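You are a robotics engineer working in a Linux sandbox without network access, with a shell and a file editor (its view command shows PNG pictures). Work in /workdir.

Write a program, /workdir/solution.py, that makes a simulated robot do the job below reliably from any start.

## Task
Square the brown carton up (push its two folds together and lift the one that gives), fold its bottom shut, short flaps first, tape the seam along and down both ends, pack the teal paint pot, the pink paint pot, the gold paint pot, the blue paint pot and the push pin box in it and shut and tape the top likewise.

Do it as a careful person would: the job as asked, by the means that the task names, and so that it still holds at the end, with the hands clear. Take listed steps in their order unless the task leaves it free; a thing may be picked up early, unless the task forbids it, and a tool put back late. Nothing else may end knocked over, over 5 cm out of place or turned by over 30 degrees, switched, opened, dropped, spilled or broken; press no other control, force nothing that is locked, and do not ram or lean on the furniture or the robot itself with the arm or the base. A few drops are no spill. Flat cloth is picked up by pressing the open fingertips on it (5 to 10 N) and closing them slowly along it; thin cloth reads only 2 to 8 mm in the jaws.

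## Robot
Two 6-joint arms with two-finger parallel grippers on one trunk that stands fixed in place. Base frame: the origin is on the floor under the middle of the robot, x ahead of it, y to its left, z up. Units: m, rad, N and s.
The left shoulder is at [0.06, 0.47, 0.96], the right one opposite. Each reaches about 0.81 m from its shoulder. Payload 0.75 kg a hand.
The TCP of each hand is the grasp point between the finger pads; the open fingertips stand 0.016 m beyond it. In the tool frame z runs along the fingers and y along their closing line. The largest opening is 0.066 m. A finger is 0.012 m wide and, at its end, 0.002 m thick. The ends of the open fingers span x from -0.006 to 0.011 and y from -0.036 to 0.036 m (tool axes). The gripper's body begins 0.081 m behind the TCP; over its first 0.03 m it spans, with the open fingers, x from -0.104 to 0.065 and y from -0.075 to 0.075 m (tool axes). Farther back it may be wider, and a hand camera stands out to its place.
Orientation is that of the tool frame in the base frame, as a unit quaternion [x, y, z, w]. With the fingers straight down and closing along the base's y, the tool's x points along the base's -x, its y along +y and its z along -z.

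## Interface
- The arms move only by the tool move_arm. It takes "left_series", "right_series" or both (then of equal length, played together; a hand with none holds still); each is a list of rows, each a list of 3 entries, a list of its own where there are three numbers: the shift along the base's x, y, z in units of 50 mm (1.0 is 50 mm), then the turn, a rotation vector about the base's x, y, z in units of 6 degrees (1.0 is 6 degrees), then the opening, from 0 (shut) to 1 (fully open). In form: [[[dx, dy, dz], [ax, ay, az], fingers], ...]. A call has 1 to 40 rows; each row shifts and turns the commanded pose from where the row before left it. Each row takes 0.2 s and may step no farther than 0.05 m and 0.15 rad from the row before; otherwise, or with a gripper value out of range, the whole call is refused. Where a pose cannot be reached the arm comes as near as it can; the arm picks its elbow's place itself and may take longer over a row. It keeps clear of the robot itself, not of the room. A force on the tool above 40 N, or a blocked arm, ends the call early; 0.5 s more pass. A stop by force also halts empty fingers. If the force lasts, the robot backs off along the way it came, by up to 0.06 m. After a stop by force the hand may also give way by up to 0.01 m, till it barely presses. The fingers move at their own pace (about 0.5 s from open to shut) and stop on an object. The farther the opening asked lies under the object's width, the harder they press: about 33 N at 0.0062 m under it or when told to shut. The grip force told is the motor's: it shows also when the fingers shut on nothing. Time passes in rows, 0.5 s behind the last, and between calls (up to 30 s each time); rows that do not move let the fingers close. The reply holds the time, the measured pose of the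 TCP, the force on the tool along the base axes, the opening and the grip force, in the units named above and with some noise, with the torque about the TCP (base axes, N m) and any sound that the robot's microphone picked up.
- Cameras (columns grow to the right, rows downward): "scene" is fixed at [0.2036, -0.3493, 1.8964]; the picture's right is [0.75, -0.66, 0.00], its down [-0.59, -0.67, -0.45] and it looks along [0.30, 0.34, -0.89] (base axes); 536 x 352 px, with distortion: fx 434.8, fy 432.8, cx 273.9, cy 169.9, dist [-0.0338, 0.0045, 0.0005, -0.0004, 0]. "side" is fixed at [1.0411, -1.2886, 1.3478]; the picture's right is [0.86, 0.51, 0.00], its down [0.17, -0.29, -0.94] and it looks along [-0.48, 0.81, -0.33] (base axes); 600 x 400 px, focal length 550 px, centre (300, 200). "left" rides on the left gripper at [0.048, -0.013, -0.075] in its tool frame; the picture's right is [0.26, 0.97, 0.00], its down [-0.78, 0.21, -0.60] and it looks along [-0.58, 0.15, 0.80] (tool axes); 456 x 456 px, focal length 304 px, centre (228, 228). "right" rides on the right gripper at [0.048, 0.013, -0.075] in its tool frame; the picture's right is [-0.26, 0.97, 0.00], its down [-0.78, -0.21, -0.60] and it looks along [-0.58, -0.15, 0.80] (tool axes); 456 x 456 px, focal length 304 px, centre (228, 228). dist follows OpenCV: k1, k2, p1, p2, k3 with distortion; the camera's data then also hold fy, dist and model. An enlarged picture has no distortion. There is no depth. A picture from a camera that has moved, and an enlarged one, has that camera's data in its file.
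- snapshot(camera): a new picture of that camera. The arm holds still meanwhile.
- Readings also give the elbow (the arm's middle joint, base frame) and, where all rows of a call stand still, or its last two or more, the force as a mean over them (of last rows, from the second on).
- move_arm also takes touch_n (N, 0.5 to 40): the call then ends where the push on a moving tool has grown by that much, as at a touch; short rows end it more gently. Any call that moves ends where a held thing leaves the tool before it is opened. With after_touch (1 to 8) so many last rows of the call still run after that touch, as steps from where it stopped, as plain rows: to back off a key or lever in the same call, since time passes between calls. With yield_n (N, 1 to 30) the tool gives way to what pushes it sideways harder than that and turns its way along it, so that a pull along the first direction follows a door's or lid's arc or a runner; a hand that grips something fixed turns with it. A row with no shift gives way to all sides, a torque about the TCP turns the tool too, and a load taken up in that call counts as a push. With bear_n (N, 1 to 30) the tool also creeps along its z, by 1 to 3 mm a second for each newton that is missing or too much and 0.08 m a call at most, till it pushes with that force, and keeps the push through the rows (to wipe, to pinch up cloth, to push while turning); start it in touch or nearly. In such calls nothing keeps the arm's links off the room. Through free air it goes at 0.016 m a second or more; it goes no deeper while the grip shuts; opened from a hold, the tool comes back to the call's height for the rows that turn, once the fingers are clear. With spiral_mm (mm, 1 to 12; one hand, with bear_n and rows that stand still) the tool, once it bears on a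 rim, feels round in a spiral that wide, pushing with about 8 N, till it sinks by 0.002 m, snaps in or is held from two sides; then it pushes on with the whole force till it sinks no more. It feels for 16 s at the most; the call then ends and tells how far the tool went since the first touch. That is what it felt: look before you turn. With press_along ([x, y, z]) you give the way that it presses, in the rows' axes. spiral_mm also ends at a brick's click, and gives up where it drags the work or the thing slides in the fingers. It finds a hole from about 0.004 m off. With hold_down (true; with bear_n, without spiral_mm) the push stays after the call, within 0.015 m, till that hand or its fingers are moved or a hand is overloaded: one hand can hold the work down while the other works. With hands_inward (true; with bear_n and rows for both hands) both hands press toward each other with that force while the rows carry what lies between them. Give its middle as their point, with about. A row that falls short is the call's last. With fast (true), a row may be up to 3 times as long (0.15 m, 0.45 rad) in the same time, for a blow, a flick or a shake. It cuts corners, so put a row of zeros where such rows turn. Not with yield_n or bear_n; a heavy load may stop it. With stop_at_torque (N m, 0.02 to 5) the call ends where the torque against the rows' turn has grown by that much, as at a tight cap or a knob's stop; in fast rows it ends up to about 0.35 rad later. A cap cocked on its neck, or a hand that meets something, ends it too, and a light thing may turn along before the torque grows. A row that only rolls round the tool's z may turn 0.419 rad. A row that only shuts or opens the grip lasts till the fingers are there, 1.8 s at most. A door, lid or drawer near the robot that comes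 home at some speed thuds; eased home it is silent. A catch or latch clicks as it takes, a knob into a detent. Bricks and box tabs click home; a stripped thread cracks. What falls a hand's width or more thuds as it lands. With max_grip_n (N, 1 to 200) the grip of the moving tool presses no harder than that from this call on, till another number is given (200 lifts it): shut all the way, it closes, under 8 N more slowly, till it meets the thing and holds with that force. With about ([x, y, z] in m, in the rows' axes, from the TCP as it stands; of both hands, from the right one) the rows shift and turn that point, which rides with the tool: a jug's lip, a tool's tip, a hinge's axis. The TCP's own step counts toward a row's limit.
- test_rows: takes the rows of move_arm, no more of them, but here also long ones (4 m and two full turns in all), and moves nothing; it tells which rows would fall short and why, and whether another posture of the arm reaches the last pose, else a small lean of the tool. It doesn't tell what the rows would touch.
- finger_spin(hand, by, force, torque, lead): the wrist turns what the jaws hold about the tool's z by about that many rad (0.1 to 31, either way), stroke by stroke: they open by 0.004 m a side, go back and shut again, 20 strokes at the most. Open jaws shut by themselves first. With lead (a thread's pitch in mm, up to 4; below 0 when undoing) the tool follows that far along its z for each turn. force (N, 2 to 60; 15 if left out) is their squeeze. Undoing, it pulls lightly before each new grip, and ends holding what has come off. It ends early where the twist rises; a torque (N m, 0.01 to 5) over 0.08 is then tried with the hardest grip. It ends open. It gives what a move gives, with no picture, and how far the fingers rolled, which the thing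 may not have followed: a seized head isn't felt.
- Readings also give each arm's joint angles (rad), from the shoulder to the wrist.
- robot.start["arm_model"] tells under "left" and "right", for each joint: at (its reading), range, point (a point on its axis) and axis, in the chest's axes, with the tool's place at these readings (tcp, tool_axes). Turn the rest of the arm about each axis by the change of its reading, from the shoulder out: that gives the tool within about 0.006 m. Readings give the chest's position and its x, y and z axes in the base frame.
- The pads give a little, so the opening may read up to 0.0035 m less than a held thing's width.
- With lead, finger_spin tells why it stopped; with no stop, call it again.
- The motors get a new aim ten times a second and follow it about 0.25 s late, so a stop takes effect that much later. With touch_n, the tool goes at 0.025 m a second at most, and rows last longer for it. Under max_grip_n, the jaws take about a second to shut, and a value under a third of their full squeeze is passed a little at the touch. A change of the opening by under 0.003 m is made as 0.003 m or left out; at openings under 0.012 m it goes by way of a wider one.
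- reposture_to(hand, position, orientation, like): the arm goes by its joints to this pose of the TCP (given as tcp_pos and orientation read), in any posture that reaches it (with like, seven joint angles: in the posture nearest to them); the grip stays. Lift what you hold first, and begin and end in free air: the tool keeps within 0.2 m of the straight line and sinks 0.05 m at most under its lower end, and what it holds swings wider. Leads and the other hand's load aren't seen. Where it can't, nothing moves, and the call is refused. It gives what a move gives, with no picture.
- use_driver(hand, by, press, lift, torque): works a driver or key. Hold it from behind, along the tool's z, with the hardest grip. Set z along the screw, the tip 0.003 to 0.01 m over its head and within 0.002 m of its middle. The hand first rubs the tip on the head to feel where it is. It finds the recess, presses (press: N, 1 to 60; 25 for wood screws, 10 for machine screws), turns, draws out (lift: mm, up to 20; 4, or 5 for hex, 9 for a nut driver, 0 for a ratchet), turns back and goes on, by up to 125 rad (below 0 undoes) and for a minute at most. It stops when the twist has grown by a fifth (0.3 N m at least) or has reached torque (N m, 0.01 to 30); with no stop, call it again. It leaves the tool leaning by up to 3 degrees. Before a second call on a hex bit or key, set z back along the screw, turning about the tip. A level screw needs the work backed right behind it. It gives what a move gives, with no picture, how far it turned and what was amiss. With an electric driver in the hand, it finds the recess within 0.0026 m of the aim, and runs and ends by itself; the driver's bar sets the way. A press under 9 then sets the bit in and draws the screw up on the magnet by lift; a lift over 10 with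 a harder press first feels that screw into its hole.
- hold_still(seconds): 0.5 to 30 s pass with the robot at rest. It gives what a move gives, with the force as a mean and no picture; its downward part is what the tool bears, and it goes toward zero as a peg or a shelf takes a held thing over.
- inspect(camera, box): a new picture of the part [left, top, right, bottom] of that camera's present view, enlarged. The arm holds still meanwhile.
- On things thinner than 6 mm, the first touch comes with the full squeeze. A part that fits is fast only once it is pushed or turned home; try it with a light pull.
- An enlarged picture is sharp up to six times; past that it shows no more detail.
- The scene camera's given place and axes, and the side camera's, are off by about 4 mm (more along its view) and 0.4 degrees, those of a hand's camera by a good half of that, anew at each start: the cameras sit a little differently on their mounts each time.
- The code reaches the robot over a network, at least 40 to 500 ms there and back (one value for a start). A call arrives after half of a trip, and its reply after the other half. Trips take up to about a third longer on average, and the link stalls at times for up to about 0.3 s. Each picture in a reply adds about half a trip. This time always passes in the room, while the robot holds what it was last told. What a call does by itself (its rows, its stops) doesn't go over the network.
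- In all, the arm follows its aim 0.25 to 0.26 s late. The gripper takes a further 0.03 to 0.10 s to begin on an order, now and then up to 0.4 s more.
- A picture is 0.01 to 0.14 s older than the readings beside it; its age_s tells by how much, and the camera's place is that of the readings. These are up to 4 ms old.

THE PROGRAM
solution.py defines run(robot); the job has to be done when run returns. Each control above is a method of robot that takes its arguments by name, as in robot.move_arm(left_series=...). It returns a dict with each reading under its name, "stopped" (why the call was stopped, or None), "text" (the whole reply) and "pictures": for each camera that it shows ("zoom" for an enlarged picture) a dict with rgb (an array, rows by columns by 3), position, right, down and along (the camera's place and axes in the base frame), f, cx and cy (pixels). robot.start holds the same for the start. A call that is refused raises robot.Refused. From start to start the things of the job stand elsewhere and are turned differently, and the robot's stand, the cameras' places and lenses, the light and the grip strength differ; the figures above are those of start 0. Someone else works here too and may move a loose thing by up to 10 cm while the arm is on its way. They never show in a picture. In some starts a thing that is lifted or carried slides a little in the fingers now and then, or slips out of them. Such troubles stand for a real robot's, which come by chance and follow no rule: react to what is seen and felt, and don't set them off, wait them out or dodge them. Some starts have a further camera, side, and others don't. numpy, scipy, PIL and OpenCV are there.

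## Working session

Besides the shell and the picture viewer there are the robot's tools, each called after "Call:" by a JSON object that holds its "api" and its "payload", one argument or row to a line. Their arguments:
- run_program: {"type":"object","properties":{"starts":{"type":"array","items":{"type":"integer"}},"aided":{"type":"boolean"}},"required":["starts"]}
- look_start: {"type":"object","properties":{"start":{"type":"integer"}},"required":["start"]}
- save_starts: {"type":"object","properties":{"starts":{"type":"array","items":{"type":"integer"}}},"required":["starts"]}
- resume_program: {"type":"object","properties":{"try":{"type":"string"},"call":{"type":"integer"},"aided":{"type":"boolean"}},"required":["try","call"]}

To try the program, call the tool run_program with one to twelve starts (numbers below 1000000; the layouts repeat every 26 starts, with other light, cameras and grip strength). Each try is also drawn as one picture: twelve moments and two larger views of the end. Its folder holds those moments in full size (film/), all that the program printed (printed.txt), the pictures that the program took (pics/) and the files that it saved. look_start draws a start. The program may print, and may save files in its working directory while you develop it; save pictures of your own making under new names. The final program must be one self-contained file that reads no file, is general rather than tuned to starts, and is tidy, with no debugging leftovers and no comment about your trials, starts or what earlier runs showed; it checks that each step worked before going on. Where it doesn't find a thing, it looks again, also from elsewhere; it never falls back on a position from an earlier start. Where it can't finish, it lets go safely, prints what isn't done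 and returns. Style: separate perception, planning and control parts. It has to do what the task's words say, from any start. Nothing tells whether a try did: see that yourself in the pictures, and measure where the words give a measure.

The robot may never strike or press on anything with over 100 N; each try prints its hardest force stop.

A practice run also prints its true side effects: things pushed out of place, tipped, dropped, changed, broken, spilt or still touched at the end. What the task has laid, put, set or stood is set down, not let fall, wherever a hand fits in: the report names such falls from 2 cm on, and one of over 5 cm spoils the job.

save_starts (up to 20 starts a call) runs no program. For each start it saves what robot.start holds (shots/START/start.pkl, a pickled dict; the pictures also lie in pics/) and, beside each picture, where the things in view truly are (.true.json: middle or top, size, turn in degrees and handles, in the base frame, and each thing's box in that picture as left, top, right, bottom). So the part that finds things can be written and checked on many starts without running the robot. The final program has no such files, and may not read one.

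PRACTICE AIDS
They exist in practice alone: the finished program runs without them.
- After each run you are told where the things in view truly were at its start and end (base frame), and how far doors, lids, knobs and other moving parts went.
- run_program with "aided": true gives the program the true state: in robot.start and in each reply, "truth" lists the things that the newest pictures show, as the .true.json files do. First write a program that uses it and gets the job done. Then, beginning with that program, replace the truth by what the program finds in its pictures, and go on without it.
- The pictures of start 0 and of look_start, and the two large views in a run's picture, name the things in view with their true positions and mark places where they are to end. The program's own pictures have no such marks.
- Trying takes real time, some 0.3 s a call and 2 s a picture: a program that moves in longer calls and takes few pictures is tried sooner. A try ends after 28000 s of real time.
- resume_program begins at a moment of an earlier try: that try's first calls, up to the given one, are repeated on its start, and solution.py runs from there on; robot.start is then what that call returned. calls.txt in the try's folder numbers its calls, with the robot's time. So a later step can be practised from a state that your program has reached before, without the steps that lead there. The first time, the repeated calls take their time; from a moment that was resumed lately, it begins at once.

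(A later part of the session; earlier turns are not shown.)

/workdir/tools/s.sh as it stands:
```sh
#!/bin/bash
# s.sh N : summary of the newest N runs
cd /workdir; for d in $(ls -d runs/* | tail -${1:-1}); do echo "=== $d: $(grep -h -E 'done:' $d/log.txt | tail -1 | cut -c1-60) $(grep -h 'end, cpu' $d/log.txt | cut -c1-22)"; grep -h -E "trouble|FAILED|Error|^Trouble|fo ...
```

Call:
{"api": "run_program", "payload": {
  "starts": [52,53,54,55,56,57,58,59,60,62,64,65],
  "aided": true
}}

```text
start 52: the program ran to its end; ended at 549 s after 273 calls; force stops 0; side effects: none; picture: runs/138_start52/film.png
truly, at the start (base frame, m): brown carton middle [0.417, 0.004, 0.742], turned -87.0 degrees; teal paint pot middle [0.517, 0.235, 0.76], turned -48.0 degrees; brown carton inside top [0.375, 0.002, 0.818], turned -87.0 degrees; pink paint pot middle [0.573, 0.396, 0.76], turned -60.0 degrees; gold paint pot middle [0.695, -0.201, 0.76], turned -109.0 degrees; blue paint pot middle [0.707, -0.292, 0.76], turned -93.0 degrees; push pin box middle [0.477, 0.344, 0.757], turned -54.0 degrees; brown carton left bottom flap middle [0.334, 0.03, 0.748], turned to 0.0 degrees (shut 90.0, open 0.0); brown carton left wall middle [0.416, 0.034, 0.748], turned to 2.0 degrees (shut 90.0, open 0.0); brown carton front bottom flap middle [0.331, 0.0, 0.742], turned to 0.0 degrees (shut 90.0, open 0.0); brown carton left top flap middle [0.498, 0.038, 0.748], turned to 0.0 degrees (shut 90.0, open 0.0); brown carton front top flap middle [0.504, 0.008, 0.742], turned to 0.0 degrees (shut 90.0, open 0.0); red tape gun middle [0.432, -0.408, 0.769], turned 11.0 degrees; brown carton back bottom flap middle [0.339, -0.15, 0.751], turned to 0.0 degrees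 (shut 90.0, open 0.0); brown carton back wall middle [0.425, -0.146, 0.751], turned to 178.0 degrees (shut 90.0, open 0.0); brown carton back top flap middle [0.511, -0.141, 0.751], turned to 0.0 degrees (shut 90.0, open 0.0)
truly, at the end (base frame, m): brown carton middle [0.352, -0.061, 0.864], turned -20.0 degrees; teal paint pot middle [0.334, 0.355, 0.76], turned -47.0 degrees; brown carton inside top [0.378, 0.011, 0.906], turned -20.0 degrees; pink paint pot middle [0.573, 0.396, 0.76], turned -60.0 degrees; gold paint pot middle [0.695, -0.201, 0.76], turned -109.0 degrees; blue paint pot middle [0.707, -0.292, 0.76], turned -93.0 degrees; push pin box middle [0.46, 0.405, 0.757], turned -54.0 degrees; red tape gun middle [0.432, -0.408, 0.769], turned 11.0 degrees
truly, parts that move: brown carton left bottom flap turns from 90 (shut) to 0 (open) degrees: 0 at the start, -0.5 to 19.8 on the way, 4.9 at the end; brown carton left wall turns from 90 (shut) to 0 (open) degrees: 2 at the start, 2 to 135 on the way, 49.1 at the end; brown carton front bottom flap turns from 90 (shut) to 0 (open) degrees: 0 at the start, -4.9 to 0.2 on the way, -1.4 at the end; brown carton left top flap turns from 90 (shut) to 0 (open) degrees: 0 at the start, -1.3 to 0 on the way, -1.2 at the end; brown carton front top flap turns from 90 (shut) to 0 (open) degrees: 0 at the start, -3.9 to 1.3 on the way, -0.6 at the end; brown carton back bottom flap turns from 90 (shut) to 0 (open) degrees: 0 at the start, -9.8 to 1.5 on the way, -7 at the end; brown carton back wall turns from 90 (shut) to 0 (open) degrees: 178 at the start, 45 to 178 on the way, 130.9 at the end; brown carton back top flap turns from 90 (shut) to 0 (open) degrees: 0 at the start, -1.1 to 2 on the way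, 1.1 at the end

start 53: the program ran to its end; ended at 1256 s after 805 calls; force stops 0; side effects: none; picture: runs/138_start53/film.png
truly, at the start (base frame, m): brown carton middle [0.448, 0.084, 0.742], turned -84.0 degrees; teal paint pot middle [0.639, 0.237, 0.76], turned -64.0 degrees; brown carton inside top [0.406, 0.079, 0.818], turned -84.0 degrees; pink paint pot middle [0.718, 0.363, 0.76], turned -105.0 degrees; gold paint pot middle [0.565, -0.28, 0.76], turned -73.0 degrees; blue paint pot middle [0.672, -0.277, 0.76], turned -100.0 degrees; push pin box middle [0.477, 0.373, 0.757], turned -91.0 degrees; brown carton left wall middle [0.445, 0.114, 0.748], turned to 2.0 degrees (shut 90.0, open 0.0); brown carton left bottom flap middle [0.363, 0.105, 0.748], turned to 0.0 degrees (shut 90.0, open 0.0); brown carton left top flap middle [0.527, 0.122, 0.748], turned to 0.0 degrees (shut 90.0, open 0.0); brown carton front bottom flap middle [0.362, 0.075, 0.742], turned to 0.0 degrees (shut 90.0, open 0.0); brown carton front top flap middle [0.534, 0.092, 0.742], turned to 0.0 degrees (shut 90.0, open 0.0); red tape gun middle [0.577, -0.414, 0.769], turned 3.0 degrees; brown carton back wall middle [0.464, -0.065, 0.751], turned to 178.0 degrees (shut 90.0, open 0.0); brown carton back bottom flap middle [0.378, -0.074, 0.751], turned to 0.0 degrees (shut 90.0, open 0.0)
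truly, at the end (base frame, m): brown carton middle [0.391, -0.132, 0.864], turned -29.0 degrees; teal paint pot middle [0.607, 0.348, 0.76], turned -63.0 degrees; brown carton inside top [0.429, -0.065, 0.906], turned -29.0 degrees; pink paint pot middle [0.718, 0.363, 0.76], turned -105.0 degrees; gold paint pot middle [0.565, -0.28, 0.76], turned -73.0 degrees; blue paint pot middle [0.672, -0.277, 0.76], turned -100.0 degrees; push pin box middle [0.477, 0.373, 0.757], turned -91.0 degrees
truly, parts that move: brown carton left wall turns from 90 (shut) to 0 (open) degrees: 2 at the start, 2 to 133.3 on the way, 87.9 at the end; brown carton left bottom flap turns from 90 (shut) to 0 (open) degrees: 0 at the start, -0.4 to 136.7 on the way, 90 at the end; brown carton left top flap turns from 90 (shut) to 0 (open) degrees: 0 at the start, -1.3 to 0 on the way, -0.8 at the end; brown carton front bottom flap turns from 90 (shut) to 0 (open) degrees: 0 at the start, -3 to 90.3 on the way, 90.2 at the end; brown carton front top flap turns from 90 (shut) to 0 (open) degrees: 0 at the start, 0 to 5.7 on the way, 1.9 at the end; brown carton back wall turns from 90 (shut) to 0 (open) degrees: 178 at the start, 46.7 to 178 on the way, 92.1 at the end; brown carton back bottom flap turns from 90 (shut) to 0 (open) degrees: 0 at the start, -8.8 to 90.3 on the way, 90.3 at the end; brown carton back top flap turns from 90 (shut) to 0 (open) degrees: 0 at the start, -1.2 to 1.7 on the way, -0.6 at the end

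start 54: the program ran to its end; ended at 1715 s after 1005 calls; force stops 0; side effects: none; picture: runs/138_start54/film.png
truly, at the start (base frame, m): brown carton middle [0.451, 0.098, 0.742], turned -80.0 degrees; teal paint pot middle [0.704, 0.212, 0.76], turned -116.0 degrees; brown carton inside top [0.409, 0.091, 0.818], turned -80.0 degrees; pink paint pot middle [0.598, 0.367, 0.76], turned -60.0 degrees; gold paint pot middle [0.68, -0.13, 0.76], turned -95.0 degrees; blue paint pot middle [0.653, -0.289, 0.76], turned -70.0 degrees; push pin box middle [0.525, 0.275, 0.757], turned -87.0 degrees; brown carton left bottom flap middle [0.364, 0.113, 0.748], turned to 0.0 degrees (shut 90.0, open 0.0); brown carton left wall middle [0.445, 0.128, 0.748], turned to 2.0 degrees (shut 90.0, open 0.0); brown carton front bottom flap middle [0.366, 0.083, 0.742], turned to 0.0 degrees (shut 90.0, open 0.0); brown carton left top flap middle [0.526, 0.142, 0.748], turned to 0.0 degrees (shut 90.0, open 0.0); brown carton front top flap middle [0.536, 0.113, 0.742], turned to 0.0 degrees (shut 90.0, open 0.0); brown carton back bottom flap middle [0.392, -0.065, 0.751], turned to 0.0 degrees (shut 90.0, open 0.0); brown carton back wall middle [0.477, -0.05, 0.751], turned to 178.0 degrees (shut 90.0, open 0.0); brown carton back top flap middle [0.562, -0.034, 0.751], turned to 0.0 degrees (shut 90.0, open 0.0)
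truly, at the end (base frame, m): brown carton middle [0.384, -0.117, 0.79], turned 149.0 degrees; teal paint pot middle [0.335, -0.043, 0.767], turned 52.0 degrees; brown carton inside top [0.423, -0.051, 0.748], turned 149.0 degrees; pink paint pot middle [0.471, -0.119, 0.767], turned -175.0 degrees; gold paint pot middle [0.506, -0.062, 0.767], turned -102.0 degrees; blue paint pot middle [0.373, 0.024, 0.767], turned 47.0 degrees; push pin box middle [0.409, -0.069, 0.764], turned 4.0 degrees
truly, parts that move: brown carton left bottom flap turns from 90 (shut) to 0 (open) degrees: 0 at the start, -0.7 to 136.6 on the way, 89.7 at the end; brown carton left wall turns from 90 (shut) to 0 (open) degrees: 2 at the start, 2 to 133.6 on the way, 88.6 at the end; brown carton front bottom flap turns from 90 (shut) to 0 (open) degrees: 0 at the start, -1.8 to 90.3 on the way, 90 at the end; brown carton left top flap turns from 90 (shut) to 0 (open) degrees: 0 at the start, -1.3 to 124.4 on the way, 89.9 at the end; brown carton front top flap turns from 90 (shut) to 0 (open) degrees: 0 at the start, -48.4 to 90.3 on the way, 90.2 at the end; brown carton back bottom flap turns from 90 (shut) to 0 (open) degrees: 0 at the start, -5.9 to 90.3 on the way, 90 at the end; brown carton back wall turns from 90 (shut) to 0 (open) degrees: 178 at the start, 46.4 to 178 on the way, 91.4 at the end; brown carton back top flap turns from 90 (shut) to 0 (open) degrees: 0 at the start, -44 to 90.3 on the way, 90.2 at the end

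start 55: the program ran to its end; ended at 2253 s after 1247 calls; force stops 0; side effects: none; picture: runs/138_start55/film.png
truly, at the start (base frame, m): brown carton middle [0.438, 0.123, 0.742], turned -117.0 degrees; teal paint pot middle [0.613, 0.225, 0.76], turned -90.0 degrees; brown carton inside top [0.401, 0.143, 0.818], turned -117.0 degrees; pink paint pot middle [0.617, 0.343, 0.76], turned -94.0 degrees; gold paint pot middle [0.48, -0.281, 0.76], turned -126.0 degrees; blue paint pot middle [0.655, -0.269, 0.76], turned -120.0 degrees; push pin box middle [0.441, 0.373, 0.757], turned -86.0 degrees; brown carton back wall middle [0.369, -0.01, 0.751], turned to 178.0 degrees (shut 90.0, open 0.0); brown carton left bottom flap middle [0.378, 0.188, 0.748], turned to 0.0 degrees (shut 90.0, open 0.0); brown carton back top flap middle [0.446, -0.05, 0.751], turned to 0.0 degrees (shut 90.0, open 0.0); brown carton front bottom flap middle [0.361, 0.163, 0.742], turned to 0.0 degrees (shut 90.0, open 0.0); brown carton right bottom flap middle [0.282, 0.001, 0.744], turned to -0.0 degrees (shut 90.0, open 0.0); brown carton back bottom flap middle [0.293, 0.029, 0.751], turned to 0.0 degrees (shut 90.0, open 0.0); brown carton left wall middle [0.452, 0.15, 0.748], turned to 2.0 degrees (shut 90.0, open 0.0); brown carton left top flap middle [0.525, 0.112, 0.748], turned to 0.0 degrees (shut 90.0, open 0.0); brown carton front top flap middle [0.515, 0.084, 0.742], turned to 0.0 degrees (shut 90.0, open 0.0)
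truly, at the end (base frame, m): brown carton middle [0.372, -0.11, 0.79], turned 149.0 degrees; teal paint pot middle [0.327, -0.033, 0.767], turned -11.0 degrees; brown carton inside top [0.412, -0.044, 0.748], turned 149.0 degrees; pink paint pot middle [0.459, -0.117, 0.767], turned 149.0 degrees; gold paint pot middle [0.359, 0.022, 0.767], turned 54.0 degrees; blue paint pot middle [0.496, -0.056, 0.767], turned -104.0 degrees; push pin box middle [0.405, -0.053, 0.764], turned -164.0 degrees; red tape gun middle [0.502, -0.427, 0.769], turned -17.0 degrees
truly, parts that move: brown carton back wall turns from 90 (shut) to 0 (open) degrees: 178 at the start, 45 to 178 on the way, 90.3 at the end; brown carton left bottom flap turns from 90 (shut) to 0 (open) degrees: 0 at the start, -0.6 to 137.1 on the way, 89.7 at the end; brown carton back top flap turns from 90 (shut) to 0 (open) degrees: 0 at the start, -49.2 to 90.3 on the way, 90.3 at the end; brown carton front bottom flap turns from 90 (shut) to 0 (open) degrees: 0 at the start, -2 to 90.4 on the way, 90 at the end; brown carton right bottom flap turns from 90 (shut) to 0 (open) degrees: -0 at the start, -0.3 to 137.5 on the way, 89.7 at the end; brown carton back bottom flap turns from 90 (shut) to 0 (open) degrees: 0 at the start, -10.8 to 90.4 on the way, 90 at the end; brown carton left wall turns from 90 (shut) to 0 (open) degrees: 2 at the start, 2 to 135 on the way, 89.7 at the end; brown carton left top flap turns from 90 (shut) to 0 (open) degrees: 0 at the start, -1.4 to 129.3 on the way, 90 at the end

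start 56: the program ran to its end; ended at 2449 s after 1033 calls; force stops 0; side effects: none; picture: runs/138_start56/film.png
truly, at the start (base frame, m): brown carton middle [0.463, 0.092, 0.742], turned -93.0 degrees; teal paint pot middle [0.59, 0.215, 0.76], turned -79.0 degrees; brown carton inside top [0.421, 0.095, 0.818], turned -93.0 degrees; pink paint pot middle [0.61, 0.322, 0.76], turned -102.0 degrees; gold paint pot middle [0.499, -0.312, 0.76], turned -84.0 degrees; blue paint pot middle [0.743, -0.344, 0.76], turned -105.0 degrees; push pin box middle [0.463, 0.29, 0.757], turned -90.0 degrees; brown carton left bottom flap middle [0.382, 0.127, 0.748], turned to 0.0 degrees (shut 90.0, open 0.0); brown carton front bottom flap middle [0.377, 0.097, 0.742], turned to 0.0 degrees (shut 90.0, open 0.0); brown carton left wall middle [0.464, 0.123, 0.748], turned to 2.0 degrees (shut 90.0, open 0.0); brown carton left top flap middle [0.547, 0.118, 0.748], turned to 0.0 degrees (shut 90.0, open 0.0); brown carton back bottom flap middle [0.369, -0.053, 0.751], turned to 0.0 degrees (shut 90.0, open 0.0); brown carton front top flap middle [0.549, 0.088, 0.742], turned to 0.0 degrees (shut 90.0, open 0.0); brown carton right bottom flap middle [0.372, -0.083, 0.744], turned to -0.0 degrees (shut 90.0, open 0.0); brown carton back wall middle [0.455, -0.057, 0.751], turned to 178.0 degrees (shut 90.0, open 0.0); brown carton right wall middle [0.454, -0.088, 0.744], turned to 2.0 degrees (shut 90.0, open 0.0)
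truly, at the end (base frame, m): brown carton middle [0.393, -0.056, 0.864], turned -46.0 degrees; teal paint pot middle [0.334, 0.356, 0.76], turned -80.0 degrees; brown carton inside top [0.448, -0.003, 0.906], turned -46.0 degrees; pink paint pot middle [0.61, 0.322, 0.76], turned -102.0 degrees; gold paint pot middle [0.56, -0.323, 0.76], turned -74.0 degrees; blue paint pot middle [0.743, -0.344, 0.76], turned -105.0 degrees; push pin box middle [0.46, 0.408, 0.757], turned -55.0 degrees; red tape gun middle [0.594, -0.479, 0.769], turned 3.0 degrees
truly, parts that move: brown carton left bottom flap turns from 90 (shut) to 0 (open) degrees: 0 at the start, -0.2 to 137 on the way, 88.8 at the end; brown carton front bottom flap turns from 90 (shut) to 0 (open) degrees: 0 at the start, -2.6 to 90.3 on the way, 53 at the end; brown carton left wall turns from 90 (shut) to 0 (open) degrees: 2 at the start, 2 to 135 on the way, 87.4 at the end; brown carton left top flap turns from 90 (shut) to 0 (open) degrees: 0 at the start, -1.3 to 1.4 on the way, 1.4 at the end; brown carton back bottom flap turns from 90 (shut) to 0 (open) degrees: 0 at the start, -7 to 90.3 on the way, 52.9 at the end; brown carton front top flap turns from 90 (shut) to 0 (open) degrees: 0 at the start, -6.2 to 18.7 on the way, 5.8 at the end; brown carton right bottom flap turns from 90 (shut) to 0 (open) degrees: -0 at the start, -1.3 to 136.7 on the way, 88.8 at the end; brown carton back wall turns from 90 (shut) to 0 (open) degrees: 178 at the start, 45 to 178 on the way, 92.6 at the end

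start 57: the program ran to its end; ended at 2657 s after 1286 calls; force stops 0; side effects: none; picture: runs/138_start57/film.png
truly, at the start (base frame, m): brown carton middle [0.475, 0.01, 0.742], turned -105.0 degrees; teal paint pot middle [0.556, 0.215, 0.76], turned -73.0 degrees; brown carton inside top [0.434, 0.021, 0.818], turned -105.0 degrees; pink paint pot middle [0.674, 0.346, 0.76], turned -45.0 degrees; gold paint pot middle [0.657, -0.217, 0.76], turned -73.0 degrees; blue paint pot middle [0.7, -0.296, 0.76], turned -94.0 degrees; push pin box middle [0.381, 0.287, 0.757], turned -58.0 degrees; brown carton back bottom flap middle [0.352, -0.111, 0.751], turned to 0.0 degrees (shut 90.0, open 0.0); brown carton right bottom flap middle [0.348, -0.142, 0.744], turned to -0.0 degrees (shut 90.0, open 0.0); brown carton back wall middle [0.435, -0.134, 0.751], turned to 178.0 degrees (shut 90.0, open 0.0); brown carton front bottom flap middle [0.392, 0.033, 0.742], turned to 0.0 degrees (shut 90.0, open 0.0); brown carton back top flap middle [0.518, -0.157, 0.751], turned to 0.0 degrees (shut 90.0, open 0.0); brown carton left bottom flap middle [0.404, 0.061, 0.748], turned to 0.0 degrees (shut 90.0, open 0.0); brown carton left wall middle [0.483, 0.039, 0.748], turned to 2.0 degrees (shut 90.0, open 0.0); brown carton front top flap middle [0.558, -0.013, 0.742], turned to 0.0 degrees (shut 90.0, open 0.0); brown carton left top flap middle [0.563, 0.017, 0.748], turned to 0.0 degrees (shut 90.0, open 0.0)
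truly, at the end (base frame, m): brown carton middle [0.388, -0.124, 0.79], turned 151.0 degrees; teal paint pot middle [0.48, -0.122, 0.767], turned 115.0 degrees; brown carton inside top [0.425, -0.056, 0.748], turned 151.0 degrees; pink paint pot middle [0.342, -0.048, 0.767], turned 172.0 degrees; gold paint pot middle [0.512, -0.063, 0.767], turned -59.0 degrees; blue paint pot middle [0.374, 0.013, 0.767], turned -22.0 degrees; push pin box middle [0.423, -0.053, 0.764], turned 7.0 degrees; red tape gun middle [0.553, -0.429, 0.769], turned 20.0 degrees
truly, parts that move: brown carton back bottom flap turns from 90 (shut) to 0 (open) degrees: 0 at the start, -7.2 to 90.3 on the way, 90 at the end; brown carton right bottom flap turns from 90 (shut) to 0 (open) degrees: -0 at the start, -0.5 to 136.2 on the way, 89.7 at the end; brown carton back wall turns from 90 (shut) to 0 (open) degrees: 178 at the start, 45 to 178 on the way, 90.3 at the end; brown carton front bottom flap turns from 90 (shut) to 0 (open) degrees: 0 at the start, -4.9 to 90.3 on the way, 90 at the end; brown carton back top flap turns from 90 (shut) to 0 (open) degrees: 0 at the start, -50.7 to 90.3 on the way, 90.3 at the end; brown carton left bottom flap turns from 90 (shut) to 0 (open) degrees: 0 at the start, -0.2 to 138.2 on the way, 89.7 at the end; brown carton left wall turns from 90 (shut) to 0 (open) degrees: 2 at the start, 2 to 135 on the way, 89.7 at the end; brown carton front top flap turns from 90 (shut) to 0 (open) degrees: 0 at the start, -48.5 to 90.3 on the way, 90.1 at the end

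start 58: the program ran to its end; ended at 1580 s after 969 calls; force stops 0; side effects: none; picture: runs/138_start58/film.png
truly, at the start (base frame, m): brown carton middle [0.481, -0.009, 0.742], turned -92.0 degrees; teal paint pot middle [0.594, 0.271, 0.76], turned -104.0 degrees; brown carton inside top [0.439, -0.007, 0.818], turned -92.0 degrees; pink paint pot middle [0.601, 0.401, 0.76], turned -66.0 degrees; gold paint pot middle [0.676, -0.211, 0.76], turned -90.0 degrees; blue paint pot middle [0.732, -0.319, 0.76], turned -137.0 degrees; push pin box middle [0.409, 0.262, 0.757], turned -84.0 degrees; brown carton left bottom flap middle [0.4, 0.025, 0.748], turned to 0.0 degrees (shut 90.0, open 0.0); brown carton front bottom flap middle [0.395, -0.005, 0.742], turned to 0.0 degrees (shut 90.0, open 0.0); brown carton left wall middle [0.482, 0.021, 0.748], turned to 2.0 degrees (shut 90.0, open 0.0); brown carton left top flap middle [0.565, 0.018, 0.748], turned to 0.0 degrees (shut 90.0, open 0.0); red tape gun middle [0.499, -0.398, 0.769], turned 0.0 degrees; brown carton front top flap middle [0.567, -0.012, 0.742], turned to 0.0 degrees (shut 90.0, open 0.0); brown carton back bottom flap middle [0.389, -0.155, 0.751], turned to 0.0 degrees (shut 90.0, open 0.0); brown carton back wall middle [0.475, -0.159, 0.751], turned to 178.0 degrees (shut 90.0, open 0.0)
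truly, at the end (base frame, m): brown carton middle [0.391, -0.119, 0.79], turned 152.0 degrees; teal paint pot middle [0.346, -0.05, 0.767], turned 56.0 degrees; brown carton inside top [0.428, -0.051, 0.748], turned 152.0 degrees; pink paint pot middle [0.465, -0.119, 0.767], turned 167.0 degrees; gold paint pot middle [0.374, 0.01, 0.767], turned -26.0 degrees; blue paint pot middle [0.51, -0.052, 0.767], turned -112.0 degrees; push pin box middle [0.425, -0.068, 0.764], turned 27.0 degrees; red tape gun middle [0.498, -0.407, 0.769], turned -15.0 degrees
truly, parts that move: brown carton left bottom flap turns from 90 (shut) to 0 (open) degrees: 0 at the start, -0.6 to 136.4 on the way, 89.7 at the end; brown carton front bottom flap turns from 90 (shut) to 0 (open) degrees: 0 at the start, -3.9 to 90.3 on the way, 90 at the end; brown carton left wall turns from 90 (shut) to 0 (open) degrees: 2 at the start, 2 to 135 on the way, 89.8 at the end; brown carton left top flap turns from 90 (shut) to 0 (open) degrees: 0 at the start, -1.3 to 122.7 on the way, 90 at the end; brown carton front top flap turns from 90 (shut) to 0 (open) degrees: 0 at the start, -49.2 to 90.3 on the way, 90.2 at the end; brown carton back bottom flap turns from 90 (shut) to 0 (open) degrees: 0 at the start, -7.4 to 90.3 on the way, 90 at the end; brown carton back wall turns from 90 (shut) to 0 (open) degrees: 178 at the start, 45 to 178 on the way, 90.2 at the end; brown carton back top flap turns from 90 (shut) to 0 (open) degrees: 0 at the start, -43.6 to 90.3 on the way, 90.3 at the end

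start 59: the program ran to its end; ended at 1480 s after 906 calls; force stops 0; side effects: none; picture: runs/138_start59/film.png
truly, at the start (base frame, m): brown carton middle [0.363, 0.058, 0.742], turned -65.0 degrees; teal paint pot middle [0.653, 0.152, 0.76], turned -71.0 degrees; brown carton inside top [0.325, 0.04, 0.818], turned -65.0 degrees; pink paint pot middle [0.523, 0.237, 0.76], turned -78.0 degrees; gold paint pot middle [0.421, -0.302, 0.76], turned -77.0 degrees; blue paint pot middle [0.449, -0.403, 0.76], turned -111.0 degrees; push pin box middle [0.353, 0.25, 0.757], turned -105.0 degrees; brown carton back bottom flap middle [0.349, -0.114, 0.751], turned to 0.0 degrees (shut 90.0, open 0.0); brown carton back wall middle [0.427, -0.078, 0.751], turned to 178.0 degrees (shut 90.0, open 0.0); brown carton back top flap middle [0.505, -0.041, 0.751], turned to 0.0 degrees (shut 90.0, open 0.0); brown carton left wall middle [0.35, 0.085, 0.748], turned to 2.0 degrees (shut 90.0, open 0.0); brown carton front bottom flap middle [0.285, 0.021, 0.742], turned to 0.0 degrees (shut 90.0, open 0.0); brown carton left bottom flap middle [0.275, 0.05, 0.748], turned to 0.0 degrees (shut 90.0, open 0.0); brown carton left top flap middle [0.425, 0.12, 0.748], turned to 0.0 degrees (shut 90.0, open 0.0); brown carton front top flap middle [0.441, 0.095, 0.742], turned to 0.0 degrees (shut 90.0, open 0.0); carton leaflet middle [0.733, -0.174, 0.873], turned -89.0 degrees
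truly, at the end (base frame, m): brown carton middle [0.388, -0.127, 0.864], turned -31.0 degrees; teal paint pot middle [0.653, 0.152, 0.76], turned -71.0 degrees; brown carton inside top [0.427, -0.061, 0.906], turned -31.0 degrees; pink paint pot middle [0.577, 0.335, 0.76], turned -79.0 degrees; gold paint pot middle [0.335, -0.368, 0.76], turned -76.0 degrees; blue paint pot middle [0.449, -0.403, 0.76], turned -111.0 degrees; push pin box middle [0.326, 0.358, 0.757], turned -105.0 degrees; red tape gun middle [0.437, -0.518, 0.769], turned 6.0 degrees
truly, parts that move: brown carton back bottom flap turns from 90 (shut) to 0 (open) degrees: 0 at the start, -10.5 to 90.3 on the way, 90.3 at the end; brown carton back wall turns from 90 (shut) to 0 (open) degrees: 178 at the start, 45 to 178 on the way, 92.6 at the end; brown carton back top flap turns from 90 (shut) to 0 (open) degrees: 0 at the start, -1.6 to 1.8 on the way, -1.1 at the end; brown carton left wall turns from 90 (shut) to 0 (open) degrees: 2 at the start, 2 to 135 on the way, 87.4 at the end; brown carton front bottom flap turns from 90 (shut) to 0 (open) degrees: 0 at the start, -3.1 to 90.3 on the way, 90.2 at the end; brown carton left bottom flap turns from 90 (shut) to 0 (open) degrees: 0 at the start, -0.1 to 137.4 on the way, 90 at the end; brown carton left top flap turns from 90 (shut) to 0 (open) degrees: 0 at the start, -1.3 to 0 on the way, -0.7 at the end; brown carton front top flap turns from 90 (shut) to 0 (open) degrees: 0 at the start, 0 to 5.2 on the way, 1.9 at the end

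start 60: the program ran to its end; ended at 1670 s after 1046 calls; force stops 0; side effects: none; picture: runs/138_start60/film.png
truly, at the start (base frame, m): brown carton middle [0.332, 0.063, 0.742], turned -77.0 degrees; teal paint pot middle [0.48, 0.229, 0.76], turned -52.0 degrees; brown carton inside top [0.291, 0.054, 0.818], turned -77.0 degrees; pink paint pot middle [0.498, 0.382, 0.76], turned -85.0 degrees; gold paint pot middle [0.692, -0.212, 0.76], turned -76.0 degrees; blue paint pot middle [0.683, -0.312, 0.76], turned -72.0 degrees; push pin box middle [0.267, 0.233, 0.757], turned -80.0 degrees; brown carton left top flap middle [0.405, 0.111, 0.748], turned to 0.0 degrees (shut 90.0, open 0.0); brown carton left wall middle [0.325, 0.093, 0.748], turned to 2.0 degrees (shut 90.0, open 0.0); brown carton front top flap middle [0.416, 0.083, 0.742], turned to 0.0 degrees (shut 90.0, open 0.0); brown carton left bottom flap middle [0.245, 0.074, 0.748], turned to 0.0 degrees (shut 90.0, open 0.0); brown carton front bottom flap middle [0.248, 0.044, 0.742], turned to 0.0 degrees (shut 90.0, open 0.0); carton leaflet middle [0.724, 0.112, 0.873], turned -93.0 degrees; brown carton back top flap middle [0.45, -0.063, 0.751], turned to 0.0 degrees (shut 90.0, open 0.0); red tape gun middle [0.381, -0.377, 0.769], turned 8.0 degrees; brown carton back wall middle [0.365, -0.083, 0.751], turned to 178.0 degrees (shut 90.0, open 0.0)
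truly, at the end (base frame, m): brown carton middle [0.391, -0.121, 0.79], turned 152.0 degrees; teal paint pot middle [0.339, -0.048, 0.767], turned 130.0 degrees; brown carton inside top [0.428, -0.054, 0.748], turned 152.0 degrees; pink paint pot middle [0.477, -0.12, 0.767], turned 138.0 degrees; gold paint pot middle [0.511, -0.059, 0.767], turned -68.0 degrees; blue paint pot middle [0.369, 0.012, 0.767], turned -13.0 degrees; push pin box middle [0.419, -0.062, 0.764], turned 8.0 degrees; red tape gun middle [0.386, -0.378, 0.769], turned 23.0 degrees
truly, parts that move: brown carton left top flap turns from 90 (shut) to 0 (open) degrees: 0 at the start, -1.3 to 128 on the way, 89.9 at the end; brown carton left wall turns from 90 (shut) to 0 (open) degrees: 2 at the start, 2 to 135 on the way, 88 at the end; brown carton front top flap turns from 90 (shut) to 0 (open) degrees: 0 at the start, -49.7 to 90.3 on the way, 90.2 at the end; brown carton left bottom flap turns from 90 (shut) to 0 (open) degrees: 0 at the start, -0.6 to 136.9 on the way, 89.7 at the end; brown carton front bottom flap turns from 90 (shut) to 0 (open) degrees: 0 at the start, -0.6 to 90.3 on the way, 90 at the end; brown carton back top flap turns from 90 (shut) to 0 (open) degrees: 0 at the start, -44.4 to 90.3 on the way, 90.2 at the end; brown carton back wall turns from 90 (shut) to 0 (open) degrees: 178 at the start, 45 to 178 on the way, 92 at the end; brown carton back bottom flap turns from 90 (shut) to 0 (open) degrees: 0 at the start, -11.7 to 90.3 on the way, 90 at the end

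start 62: the program ran to its end; ended at 1938 s after 1055 calls; force stops 0; side effects: none; picture: runs/138_start62/film.png
truly, at the start (base frame, m): brown carton middle [0.408, 0.011, 0.742], turned -97.0 degrees; teal paint pot middle [0.546, 0.214, 0.76], turned -110.0 degrees; brown carton inside top [0.367, 0.016, 0.818], turned -97.0 degrees; pink paint pot middle [0.649, 0.245, 0.76], turned -65.0 degrees; gold paint pot middle [0.518, -0.315, 0.76], turned -121.0 degrees; blue paint pot middle [0.67, -0.34, 0.76], turned -121.0 degrees; push pin box middle [0.367, 0.255, 0.757], turned -108.0 degrees; brown carton back wall middle [0.389, -0.138, 0.751], turned to 178.0 degrees (shut 90.0, open 0.0); brown carton right wall middle [0.386, -0.168, 0.744], turned to 2.0 degrees (shut 90.0, open 0.0); brown carton back bottom flap middle [0.304, -0.127, 0.751], turned to 0.0 degrees (shut 90.0, open 0.0); brown carton right bottom flap middle [0.304, -0.158, 0.744], turned to -0.0 degrees (shut 90.0, open 0.0); brown carton back top flap middle [0.475, -0.149, 0.751], turned to 0.0 degrees (shut 90.0, open 0.0); brown carton right top flap middle [0.467, -0.178, 0.744], turned to -0.0 degrees (shut 90.0, open 0.0); brown carton left bottom flap middle [0.33, 0.051, 0.748], turned to 0.0 degrees (shut 90.0, open 0.0); brown carton front bottom flap middle [0.323, 0.021, 0.742], turned to 0.0 degrees (shut 90.0, open 0.0); brown carton front top flap middle [0.494, 0.0, 0.742], turned to 0.0 degrees (shut 90.0, open 0.0)
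truly, at the end (base frame, m): brown carton middle [0.39, -0.121, 0.79], turned 153.0 degrees; teal paint pot middle [0.47, -0.123, 0.767], turned 129.0 degrees; brown carton inside top [0.425, -0.052, 0.748], turned 153.0 degrees; pink paint pot middle [0.338, -0.062, 0.767], turned -164.0 degrees; gold paint pot middle [0.366, 0.005, 0.767], turned -86.0 degrees; blue paint pot middle [0.504, -0.06, 0.767], turned -104.0 degrees; push pin box middle [0.409, -0.072, 0.764], turned 21.0 degrees; red tape gun middle [0.464, -0.458, 0.769], turned 13.0 degrees
truly, parts that move: brown carton back wall turns from 90 (shut) to 0 (open) degrees: 178 at the start, 45.3 to 178 on the way, 91.6 at the end; brown carton right wall turns from 90 (shut) to 0 (open) degrees: 2 at the start, 2 to 134.7 on the way, 88.4 at the end; brown carton back bottom flap turns from 90 (shut) to 0 (open) degrees: 0 at the start, -9 to 90.3 on the way, 90 at the end; brown carton right bottom flap turns from 90 (shut) to 0 (open) degrees: -0 at the start, -0.5 to 136.4 on the way, 89.7 at the end; brown carton back top flap turns from 90 (shut) to 0 (open) degrees: 0 at the start, -51.5 to 90.3 on the way, 90.3 at the end; brown carton right top flap turns from 90 (shut) to 0 (open) degrees: -0 at the start, -0.4 to 128.7 on the way, 90 at the end; brown carton left bottom flap turns from 90 (shut) to 0 (open) degrees: 0 at the start, -0.3 to 137.9 on the way, 89.7 at the end; brown carton front bottom flap turns from 90 (shut) to 0 (open) degrees: 0 at the start, -3.3 to 90.3 on the way, 90 at the end

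start 64: the program ran to its end; ended at 500 s after 271 calls; force stops 0; side effects: none; picture: runs/138_start64/film.png
truly, at the start (base frame, m): brown carton middle [0.426, 0.006, 0.742], turned -86.0 degrees; teal paint pot middle [0.507, 0.253, 0.76], turned -64.0 degrees; brown carton inside top [0.384, 0.003, 0.818], turned -86.0 degrees; pink paint pot middle [0.592, 0.363, 0.76], turned -87.0 degrees; gold paint pot middle [0.694, -0.236, 0.76], turned -105.0 degrees; blue paint pot middle [0.654, -0.324, 0.76], turned -105.0 degrees; push pin box middle [0.383, 0.262, 0.757], turned -58.0 degrees; brown carton left wall middle [0.424, 0.037, 0.748], turned to 2.0 degrees (shut 90.0, open 0.0); brown carton left bottom flap middle [0.341, 0.03, 0.748], turned to 0.0 degrees (shut 90.0, open 0.0); brown carton left top flap middle [0.506, 0.043, 0.748], turned to 0.0 degrees (shut 90.0, open 0.0); brown carton front bottom flap middle [0.34, 0.0, 0.742], turned to 0.0 degrees (shut 90.0, open 0.0); brown carton front top flap middle [0.512, 0.013, 0.742], turned to 0.0 degrees (shut 90.0, open 0.0); brown carton back wall middle [0.437, -0.143, 0.751], turned to 178.0 degrees (shut 90.0, open 0.0); brown carton back bottom flap middle [0.351, -0.15, 0.751], turned to 0.0 degrees (shut 90.0, open 0.0); brown carton back top flap middle [0.523, -0.136, 0.751], turned to 0.0 degrees (shut 90.0, open 0.0); carton leaflet middle [0.757, 0.064, 0.873], turned -83.0 degrees
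truly, at the end (base frame, m): brown carton middle [0.347, -0.077, 0.864], turned -32.0 degrees; teal paint pot middle [0.482, 0.402, 0.76], turned -64.0 degrees; brown carton inside top [0.389, -0.012, 0.906], turned -32.0 degrees; pink paint pot middle [0.592, 0.363, 0.76], turned -87.0 degrees; gold paint pot middle [0.694, -0.236, 0.76], turned -105.0 degrees; blue paint pot middle [0.654, -0.324, 0.76], turned -105.0 degrees; push pin box middle [0.337, 0.351, 0.757], turned -58.0 degrees; red tape gun middle [0.438, -0.404, 0.769], turned 6.0 degrees
truly, parts that move: brown carton left wall turns from 90 (shut) to 0 (open) degrees: 2 at the start, 2 to 134.1 on the way, 52 at the end; brown carton left bottom flap turns from 90 (shut) to 0 (open) degrees: 0 at the start, -0.1 to 12.3 on the way, 2.8 at the end; brown carton left top flap turns from 90 (shut) to 0 (open) degrees: 0 at the start, -1.3 to 0 on the way, -1.2 at the end; brown carton front bottom flap turns from 90 (shut) to 0 (open) degrees: 0 at the start, -5.1 to 0.5 on the way, 0.4 at the end; brown carton front top flap turns from 90 (shut) to 0 (open) degrees: 0 at the start, -3.1 to 0.1 on the way, -0.1 at the end; brown carton back wall turns from 90 (shut) to 0 (open) degrees: 178 at the start, 45.9 to 178 on the way, 128 at the end; brown carton back bottom flap turns from 90 (shut) to 0 (open) degrees: 0 at the start, -9.1 to 0.8 on the way, -6.6 at the end; brown carton back top flap turns from 90 (shut) to 0 (open) degrees: 0 at the start, -1.2 to 1.4 on the way, 1.2 at the end

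start 65: the program ran to its end; ended at 3238 s after 1898 calls; force stops 0; side effects: none; picture: runs/138_start65/film.png
truly, at the start (base frame, m): teal paint pot middle [0.644, 0.103, 0.76], turned -89.0 degrees; brown carton inside top [0.352, 0.031, 0.818], turned -73.0 degrees; pink paint pot middle [0.609, 0.233, 0.76], turned -109.0 degrees; gold paint pot middle [0.463, -0.327, 0.76], turned -107.0 degrees; blue paint pot middle [0.576, -0.433, 0.76], turned -83.0 degrees; push pin box middle [0.421, 0.256, 0.757], turned -63.0 degrees; brown carton back bottom flap middle [0.355, -0.126, 0.751], turned to 0.0 degrees (shut 90.0, open 0.0); brown carton right bottom flap middle [0.367, -0.153, 0.744], turned to -0.0 degrees (shut 90.0, open 0.0); brown carton left wall middle [0.383, 0.072, 0.748], turned to 2.0 degrees (shut 90.0, open 0.0); brown carton back wall middle [0.437, -0.1, 0.751], turned to 178.0 degrees (shut 90.0, open 0.0); brown carton right wall middle [0.446, -0.129, 0.744], turned to 2.0 degrees (shut 90.0, open 0.0); brown carton left top flap middle [0.462, 0.097, 0.748], turned to 0.0 degrees (shut 90.0, open 0.0); brown carton front top flap middle [0.474, 0.069, 0.742], turned to 0.0 degrees (shut 90.0, open 0.0); brown carton left bottom flap middle [0.304, 0.047, 0.748], turned to 0.0 degrees (shut 90.0, open 0.0); brown carton front bottom flap middle [0.31, 0.018, 0.742], turned to 0.0 degrees (shut 90.0, open 0.0); brown carton right top flap middle [0.525, -0.104, 0.744], turned to -0.0 degrees (shut 90.0, open 0.0)
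truly, at the end (base frame, m): brown carton middle [0.383, -0.132, 0.79], turned 151.0 degrees; teal paint pot middle [0.333, -0.056, 0.767], turned -10.0 degrees; brown carton inside top [0.42, -0.065, 0.748], turned 151.0 degrees; pink paint pot middle [0.47, -0.135, 0.767], turned 142.0 degrees; gold paint pot middle [0.502, -0.072, 0.767], turned -179.0 degrees; blue paint pot middle [0.366, 0.008, 0.767], turned -30.0 degrees; push pin box middle [0.41, -0.073, 0.764], turned 7.0 degrees; red tape gun middle [0.385, -0.486, 0.769], turned 9.0 degrees
truly, parts that move: brown carton back bottom flap turns from 90 (shut) to 0 (open) degrees: 0 at the start, -9 to 90.3 on the way, 90 at the end; brown carton right bottom flap turns from 90 (shut) to 0 (open) degrees: -0 at the start, -1 to 136.5 on the way, 89.7 at the end; brown carton left wall turns from 90 (shut) to 0 (open) degrees: 2 at the start, 2 to 135 on the way, 87.8 at the end; brown carton back wall turns from 90 (shut) to 0 (open) degrees: 178 at the start, 45 to 178 on the way, 92.2 at the end; brown carton right wall turns from 90 (shut) to 0 (open) degrees: 2 at the start, 2 to 135 on the way, 87.8 at the end; brown carton left top flap turns from 90 (shut) to 0 (open) degrees: 0 at the start, -1.3 to 123.1 on the way, 90 at the end; brown carton front top flap turns from 90 (shut) to 0 (open) degrees: 0 at the start, -46.9 to 90.3 on the way, 90.1 at the end; brown carton left bottom flap turns from 90 (shut) to 0 (open) degrees: 0 at the start, -0.5 to 137 on the way, 89.7 at the end
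```

```bash
cd /workdir; tools/s.sh 12 150 14
```

```text
=== runs/138_start52: #138 done: squaring the carton up cpu 5 #273 end, cpu 53.6 TRU
#5 > search carton | TRUE 
#175 trouble with folding the short flaps: the flaps jam
#186 trouble with moving the carton: the two hands have no ways to go together
#196 trouble with moving the carton: the two hands have no ways to go together
#206 trouble with moving the carton: the two hands have no ways to go together
#216 trouble with folding the short flaps: moving the carton did not work
#226 trouble with moving the carton: the two hands have no ways to go together
#236 trouble with moving the carton: the two hands have no ways to go together
#246 trouble with moving the carton: the two hands have no ways to go together
#256 trouble with folding the short flaps: moving the carton did not work
#266 FAILED folding the bottom shut Traceback (most recent call last):
=== runs/138_start53: #245 done: folding the bottom shut cpu 11 #805 end, cpu 71.4 TRU
#5 > search carton | TRUE 
#424 tape_holds right False
#424 trouble with taping the seam: the tape does not lie all along the seam and down both ends
#606 tape_holds right False
#606 trouble with taping the seam: the tape does not lie all along the seam and down both ends
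#788 tape_holds right False
#788 trouble with taping the seam: the tape does not lie all along the seam and down both ends
#798 FAILED taping the bottom Traceback (most recent call last):
=== runs/138_start54: #1005 done: tidying up cpu 0 #1005 end, cpu 90.6 TR
#5 > search carton | TRUE 
=== runs/138_start55: #1247 done: tidying up cpu 0 #1247 end, cpu 115.1 T
#5 > search carton | TRUE 
#58 trouble with setting the gold paint pot aside: the gold paint pot is not in the right hand
#457 tape_holds left False
#457 trouble with taping the seam: the tape does not lie all along the seam and down both ends
#797 trouble with packing the gold paint pot: stopped in row 1 (right hand): the held thing left the tool; the commanded pose is now the measured one
#1002 trouble with folding the long flaps: the flaps jam
=== runs/138_start56: #288 done: folding the bottom shut cpu 16 #1033 end, cpu 174.9 T
#5 > search carton | TRUE 
#387 trouble with taping the seam: the gun sticks
#445 trouble with moving the carton: left hand out of reach, approached as far as the arm can: row 1 (row 1: the arm can't take that pose from this po
#473 trouble with moving the carton: left hand out of reach, approached as far as the arm can: row 1 (row 1: the arm can't take that pose from this po
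#503 trouble with moving the carton: left hand out of reach, approached as far as the arm can: row 1 (row 1: the arm can't take that pose from this po
#513 trouble with folding the short flaps: moving the carton did not work
#543 trouble with moving the carton: left hand out of reach, approached as far as the arm can: row 1 (row 1: the arm can't take that pose from this po
#573 trouble with moving the carton: left hand out of reach, approached as far as the arm can: row 1 (row 1: the arm can't take that pose from this po
#601 trouble with moving the carton: left hand out of reach, approached as far as the arm can: row 1 (row 1: the arm can't take that pose from this po
#611 trouble with folding the short flaps: moving the carton did not work
#638 trouble with moving the carton: left hand out of reach, approached as far as the arm can: row 1 (row 1: the arm can't take that pose from this po
#668 trouble with moving the carton: left hand out of reach, approached as far as the arm can: row 1 (row 1: the arm can't take that pose from this po
#697 trouble with moving the carton: left hand out of reach, approached as far as the arm can: row 1 (row 1: the arm can't take that pose from this po
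#707 trouble with folding the short flaps: moving the carton did not work
=== runs/138_start57: #849 done: folding the top shut cpu 13 #1286 end, cpu 113.2 T
#5 > search carton | TRUE 
#948 trouble with taping the seam: the right arm cannot follow that way
#1072 trouble with taping the seam: the right arm cannot follow that way
#1269 tape_holds left False
#1269 trouble with taping the seam: the tape does not lie all along the seam and down both ends
#1279 FAILED taping the top Traceback (most recent call last):
=== runs/138_start58: #969 done: tidying up cpu 0 #969 end, cpu 84.4 TRU
#5 > search carton | TRUE 
#753     heard: thud 
=== runs/138_start59: #300 done: folding the bottom shut cpu 11 #906 end, cpu 81.2 TRU
#5 > search carton | TRUE 
#32 > search tape gun | TRUE 
#470 tape_holds left False
#470 trouble with taping the seam: the tape does not lie all along the seam and down both ends
#680 tape_holds left False
#680 trouble with taping the seam: the tape does not lie all along the seam and down both ends
#889 tape_holds left False
#889 trouble with taping the seam: the tape does not lie all along the seam and down both ends
#899 FAILED taping the bottom Traceback (most recent call last):
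=== runs/138_start60: #1046 done: tidying up cpu 0 #1046 end, cpu 86.4 TR
#5 > search carton | TRUE 
#45 trouble with setting the push pin box aside: the push pin box is not in the left hand
=== runs/138_start62: #1055 done: tidying up cpu 0 #1055 end, cpu 97.0 TR
#5 > search carton | TRUE 
#32 > search tape gun | TRUE 
=== runs/138_start64: #148 done: squaring the carton up cpu 7 #271 end, cpu 47.3 TRU
#5 > search carton | TRUE 
#33 > search tape gun | TRUE 
#185 trouble with folding the short flaps: the flaps jam
#196 trouble with moving the carton: the hands cannot get at the carton's walls
#206 trouble with moving the carton: the hands cannot get at the carton's walls
#234 trouble with folding the long flaps: the two hands have no ways to go together
#244 trouble with folding the long flaps: the two hands have no ways to go together
#254 trouble with folding the long flaps: the two hands have no ways to go together
#264 FAILED folding the bottom shut Traceback (most recent call last):
=== runs/138_start65: #1898 done: tidying up cpu 0 #1898 end, cpu 175.7 T
#5 > search carton | TRUE 
#462 tape_holds left False
#462 trouble with taping the seam: the tape does not lie all along the seam and down both ends
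#675 tape_holds left False
#675 trouble with taping the seam: the tape does not lie all along the seam and down both ends
#1457 tape_holds left False
#1457 trouble with taping the seam: the tape does not lie all along the seam and down both ends
#1675 tape_holds left False
#1675 trouble with taping the seam: the tape does not lie all along the seam and down both ends
```

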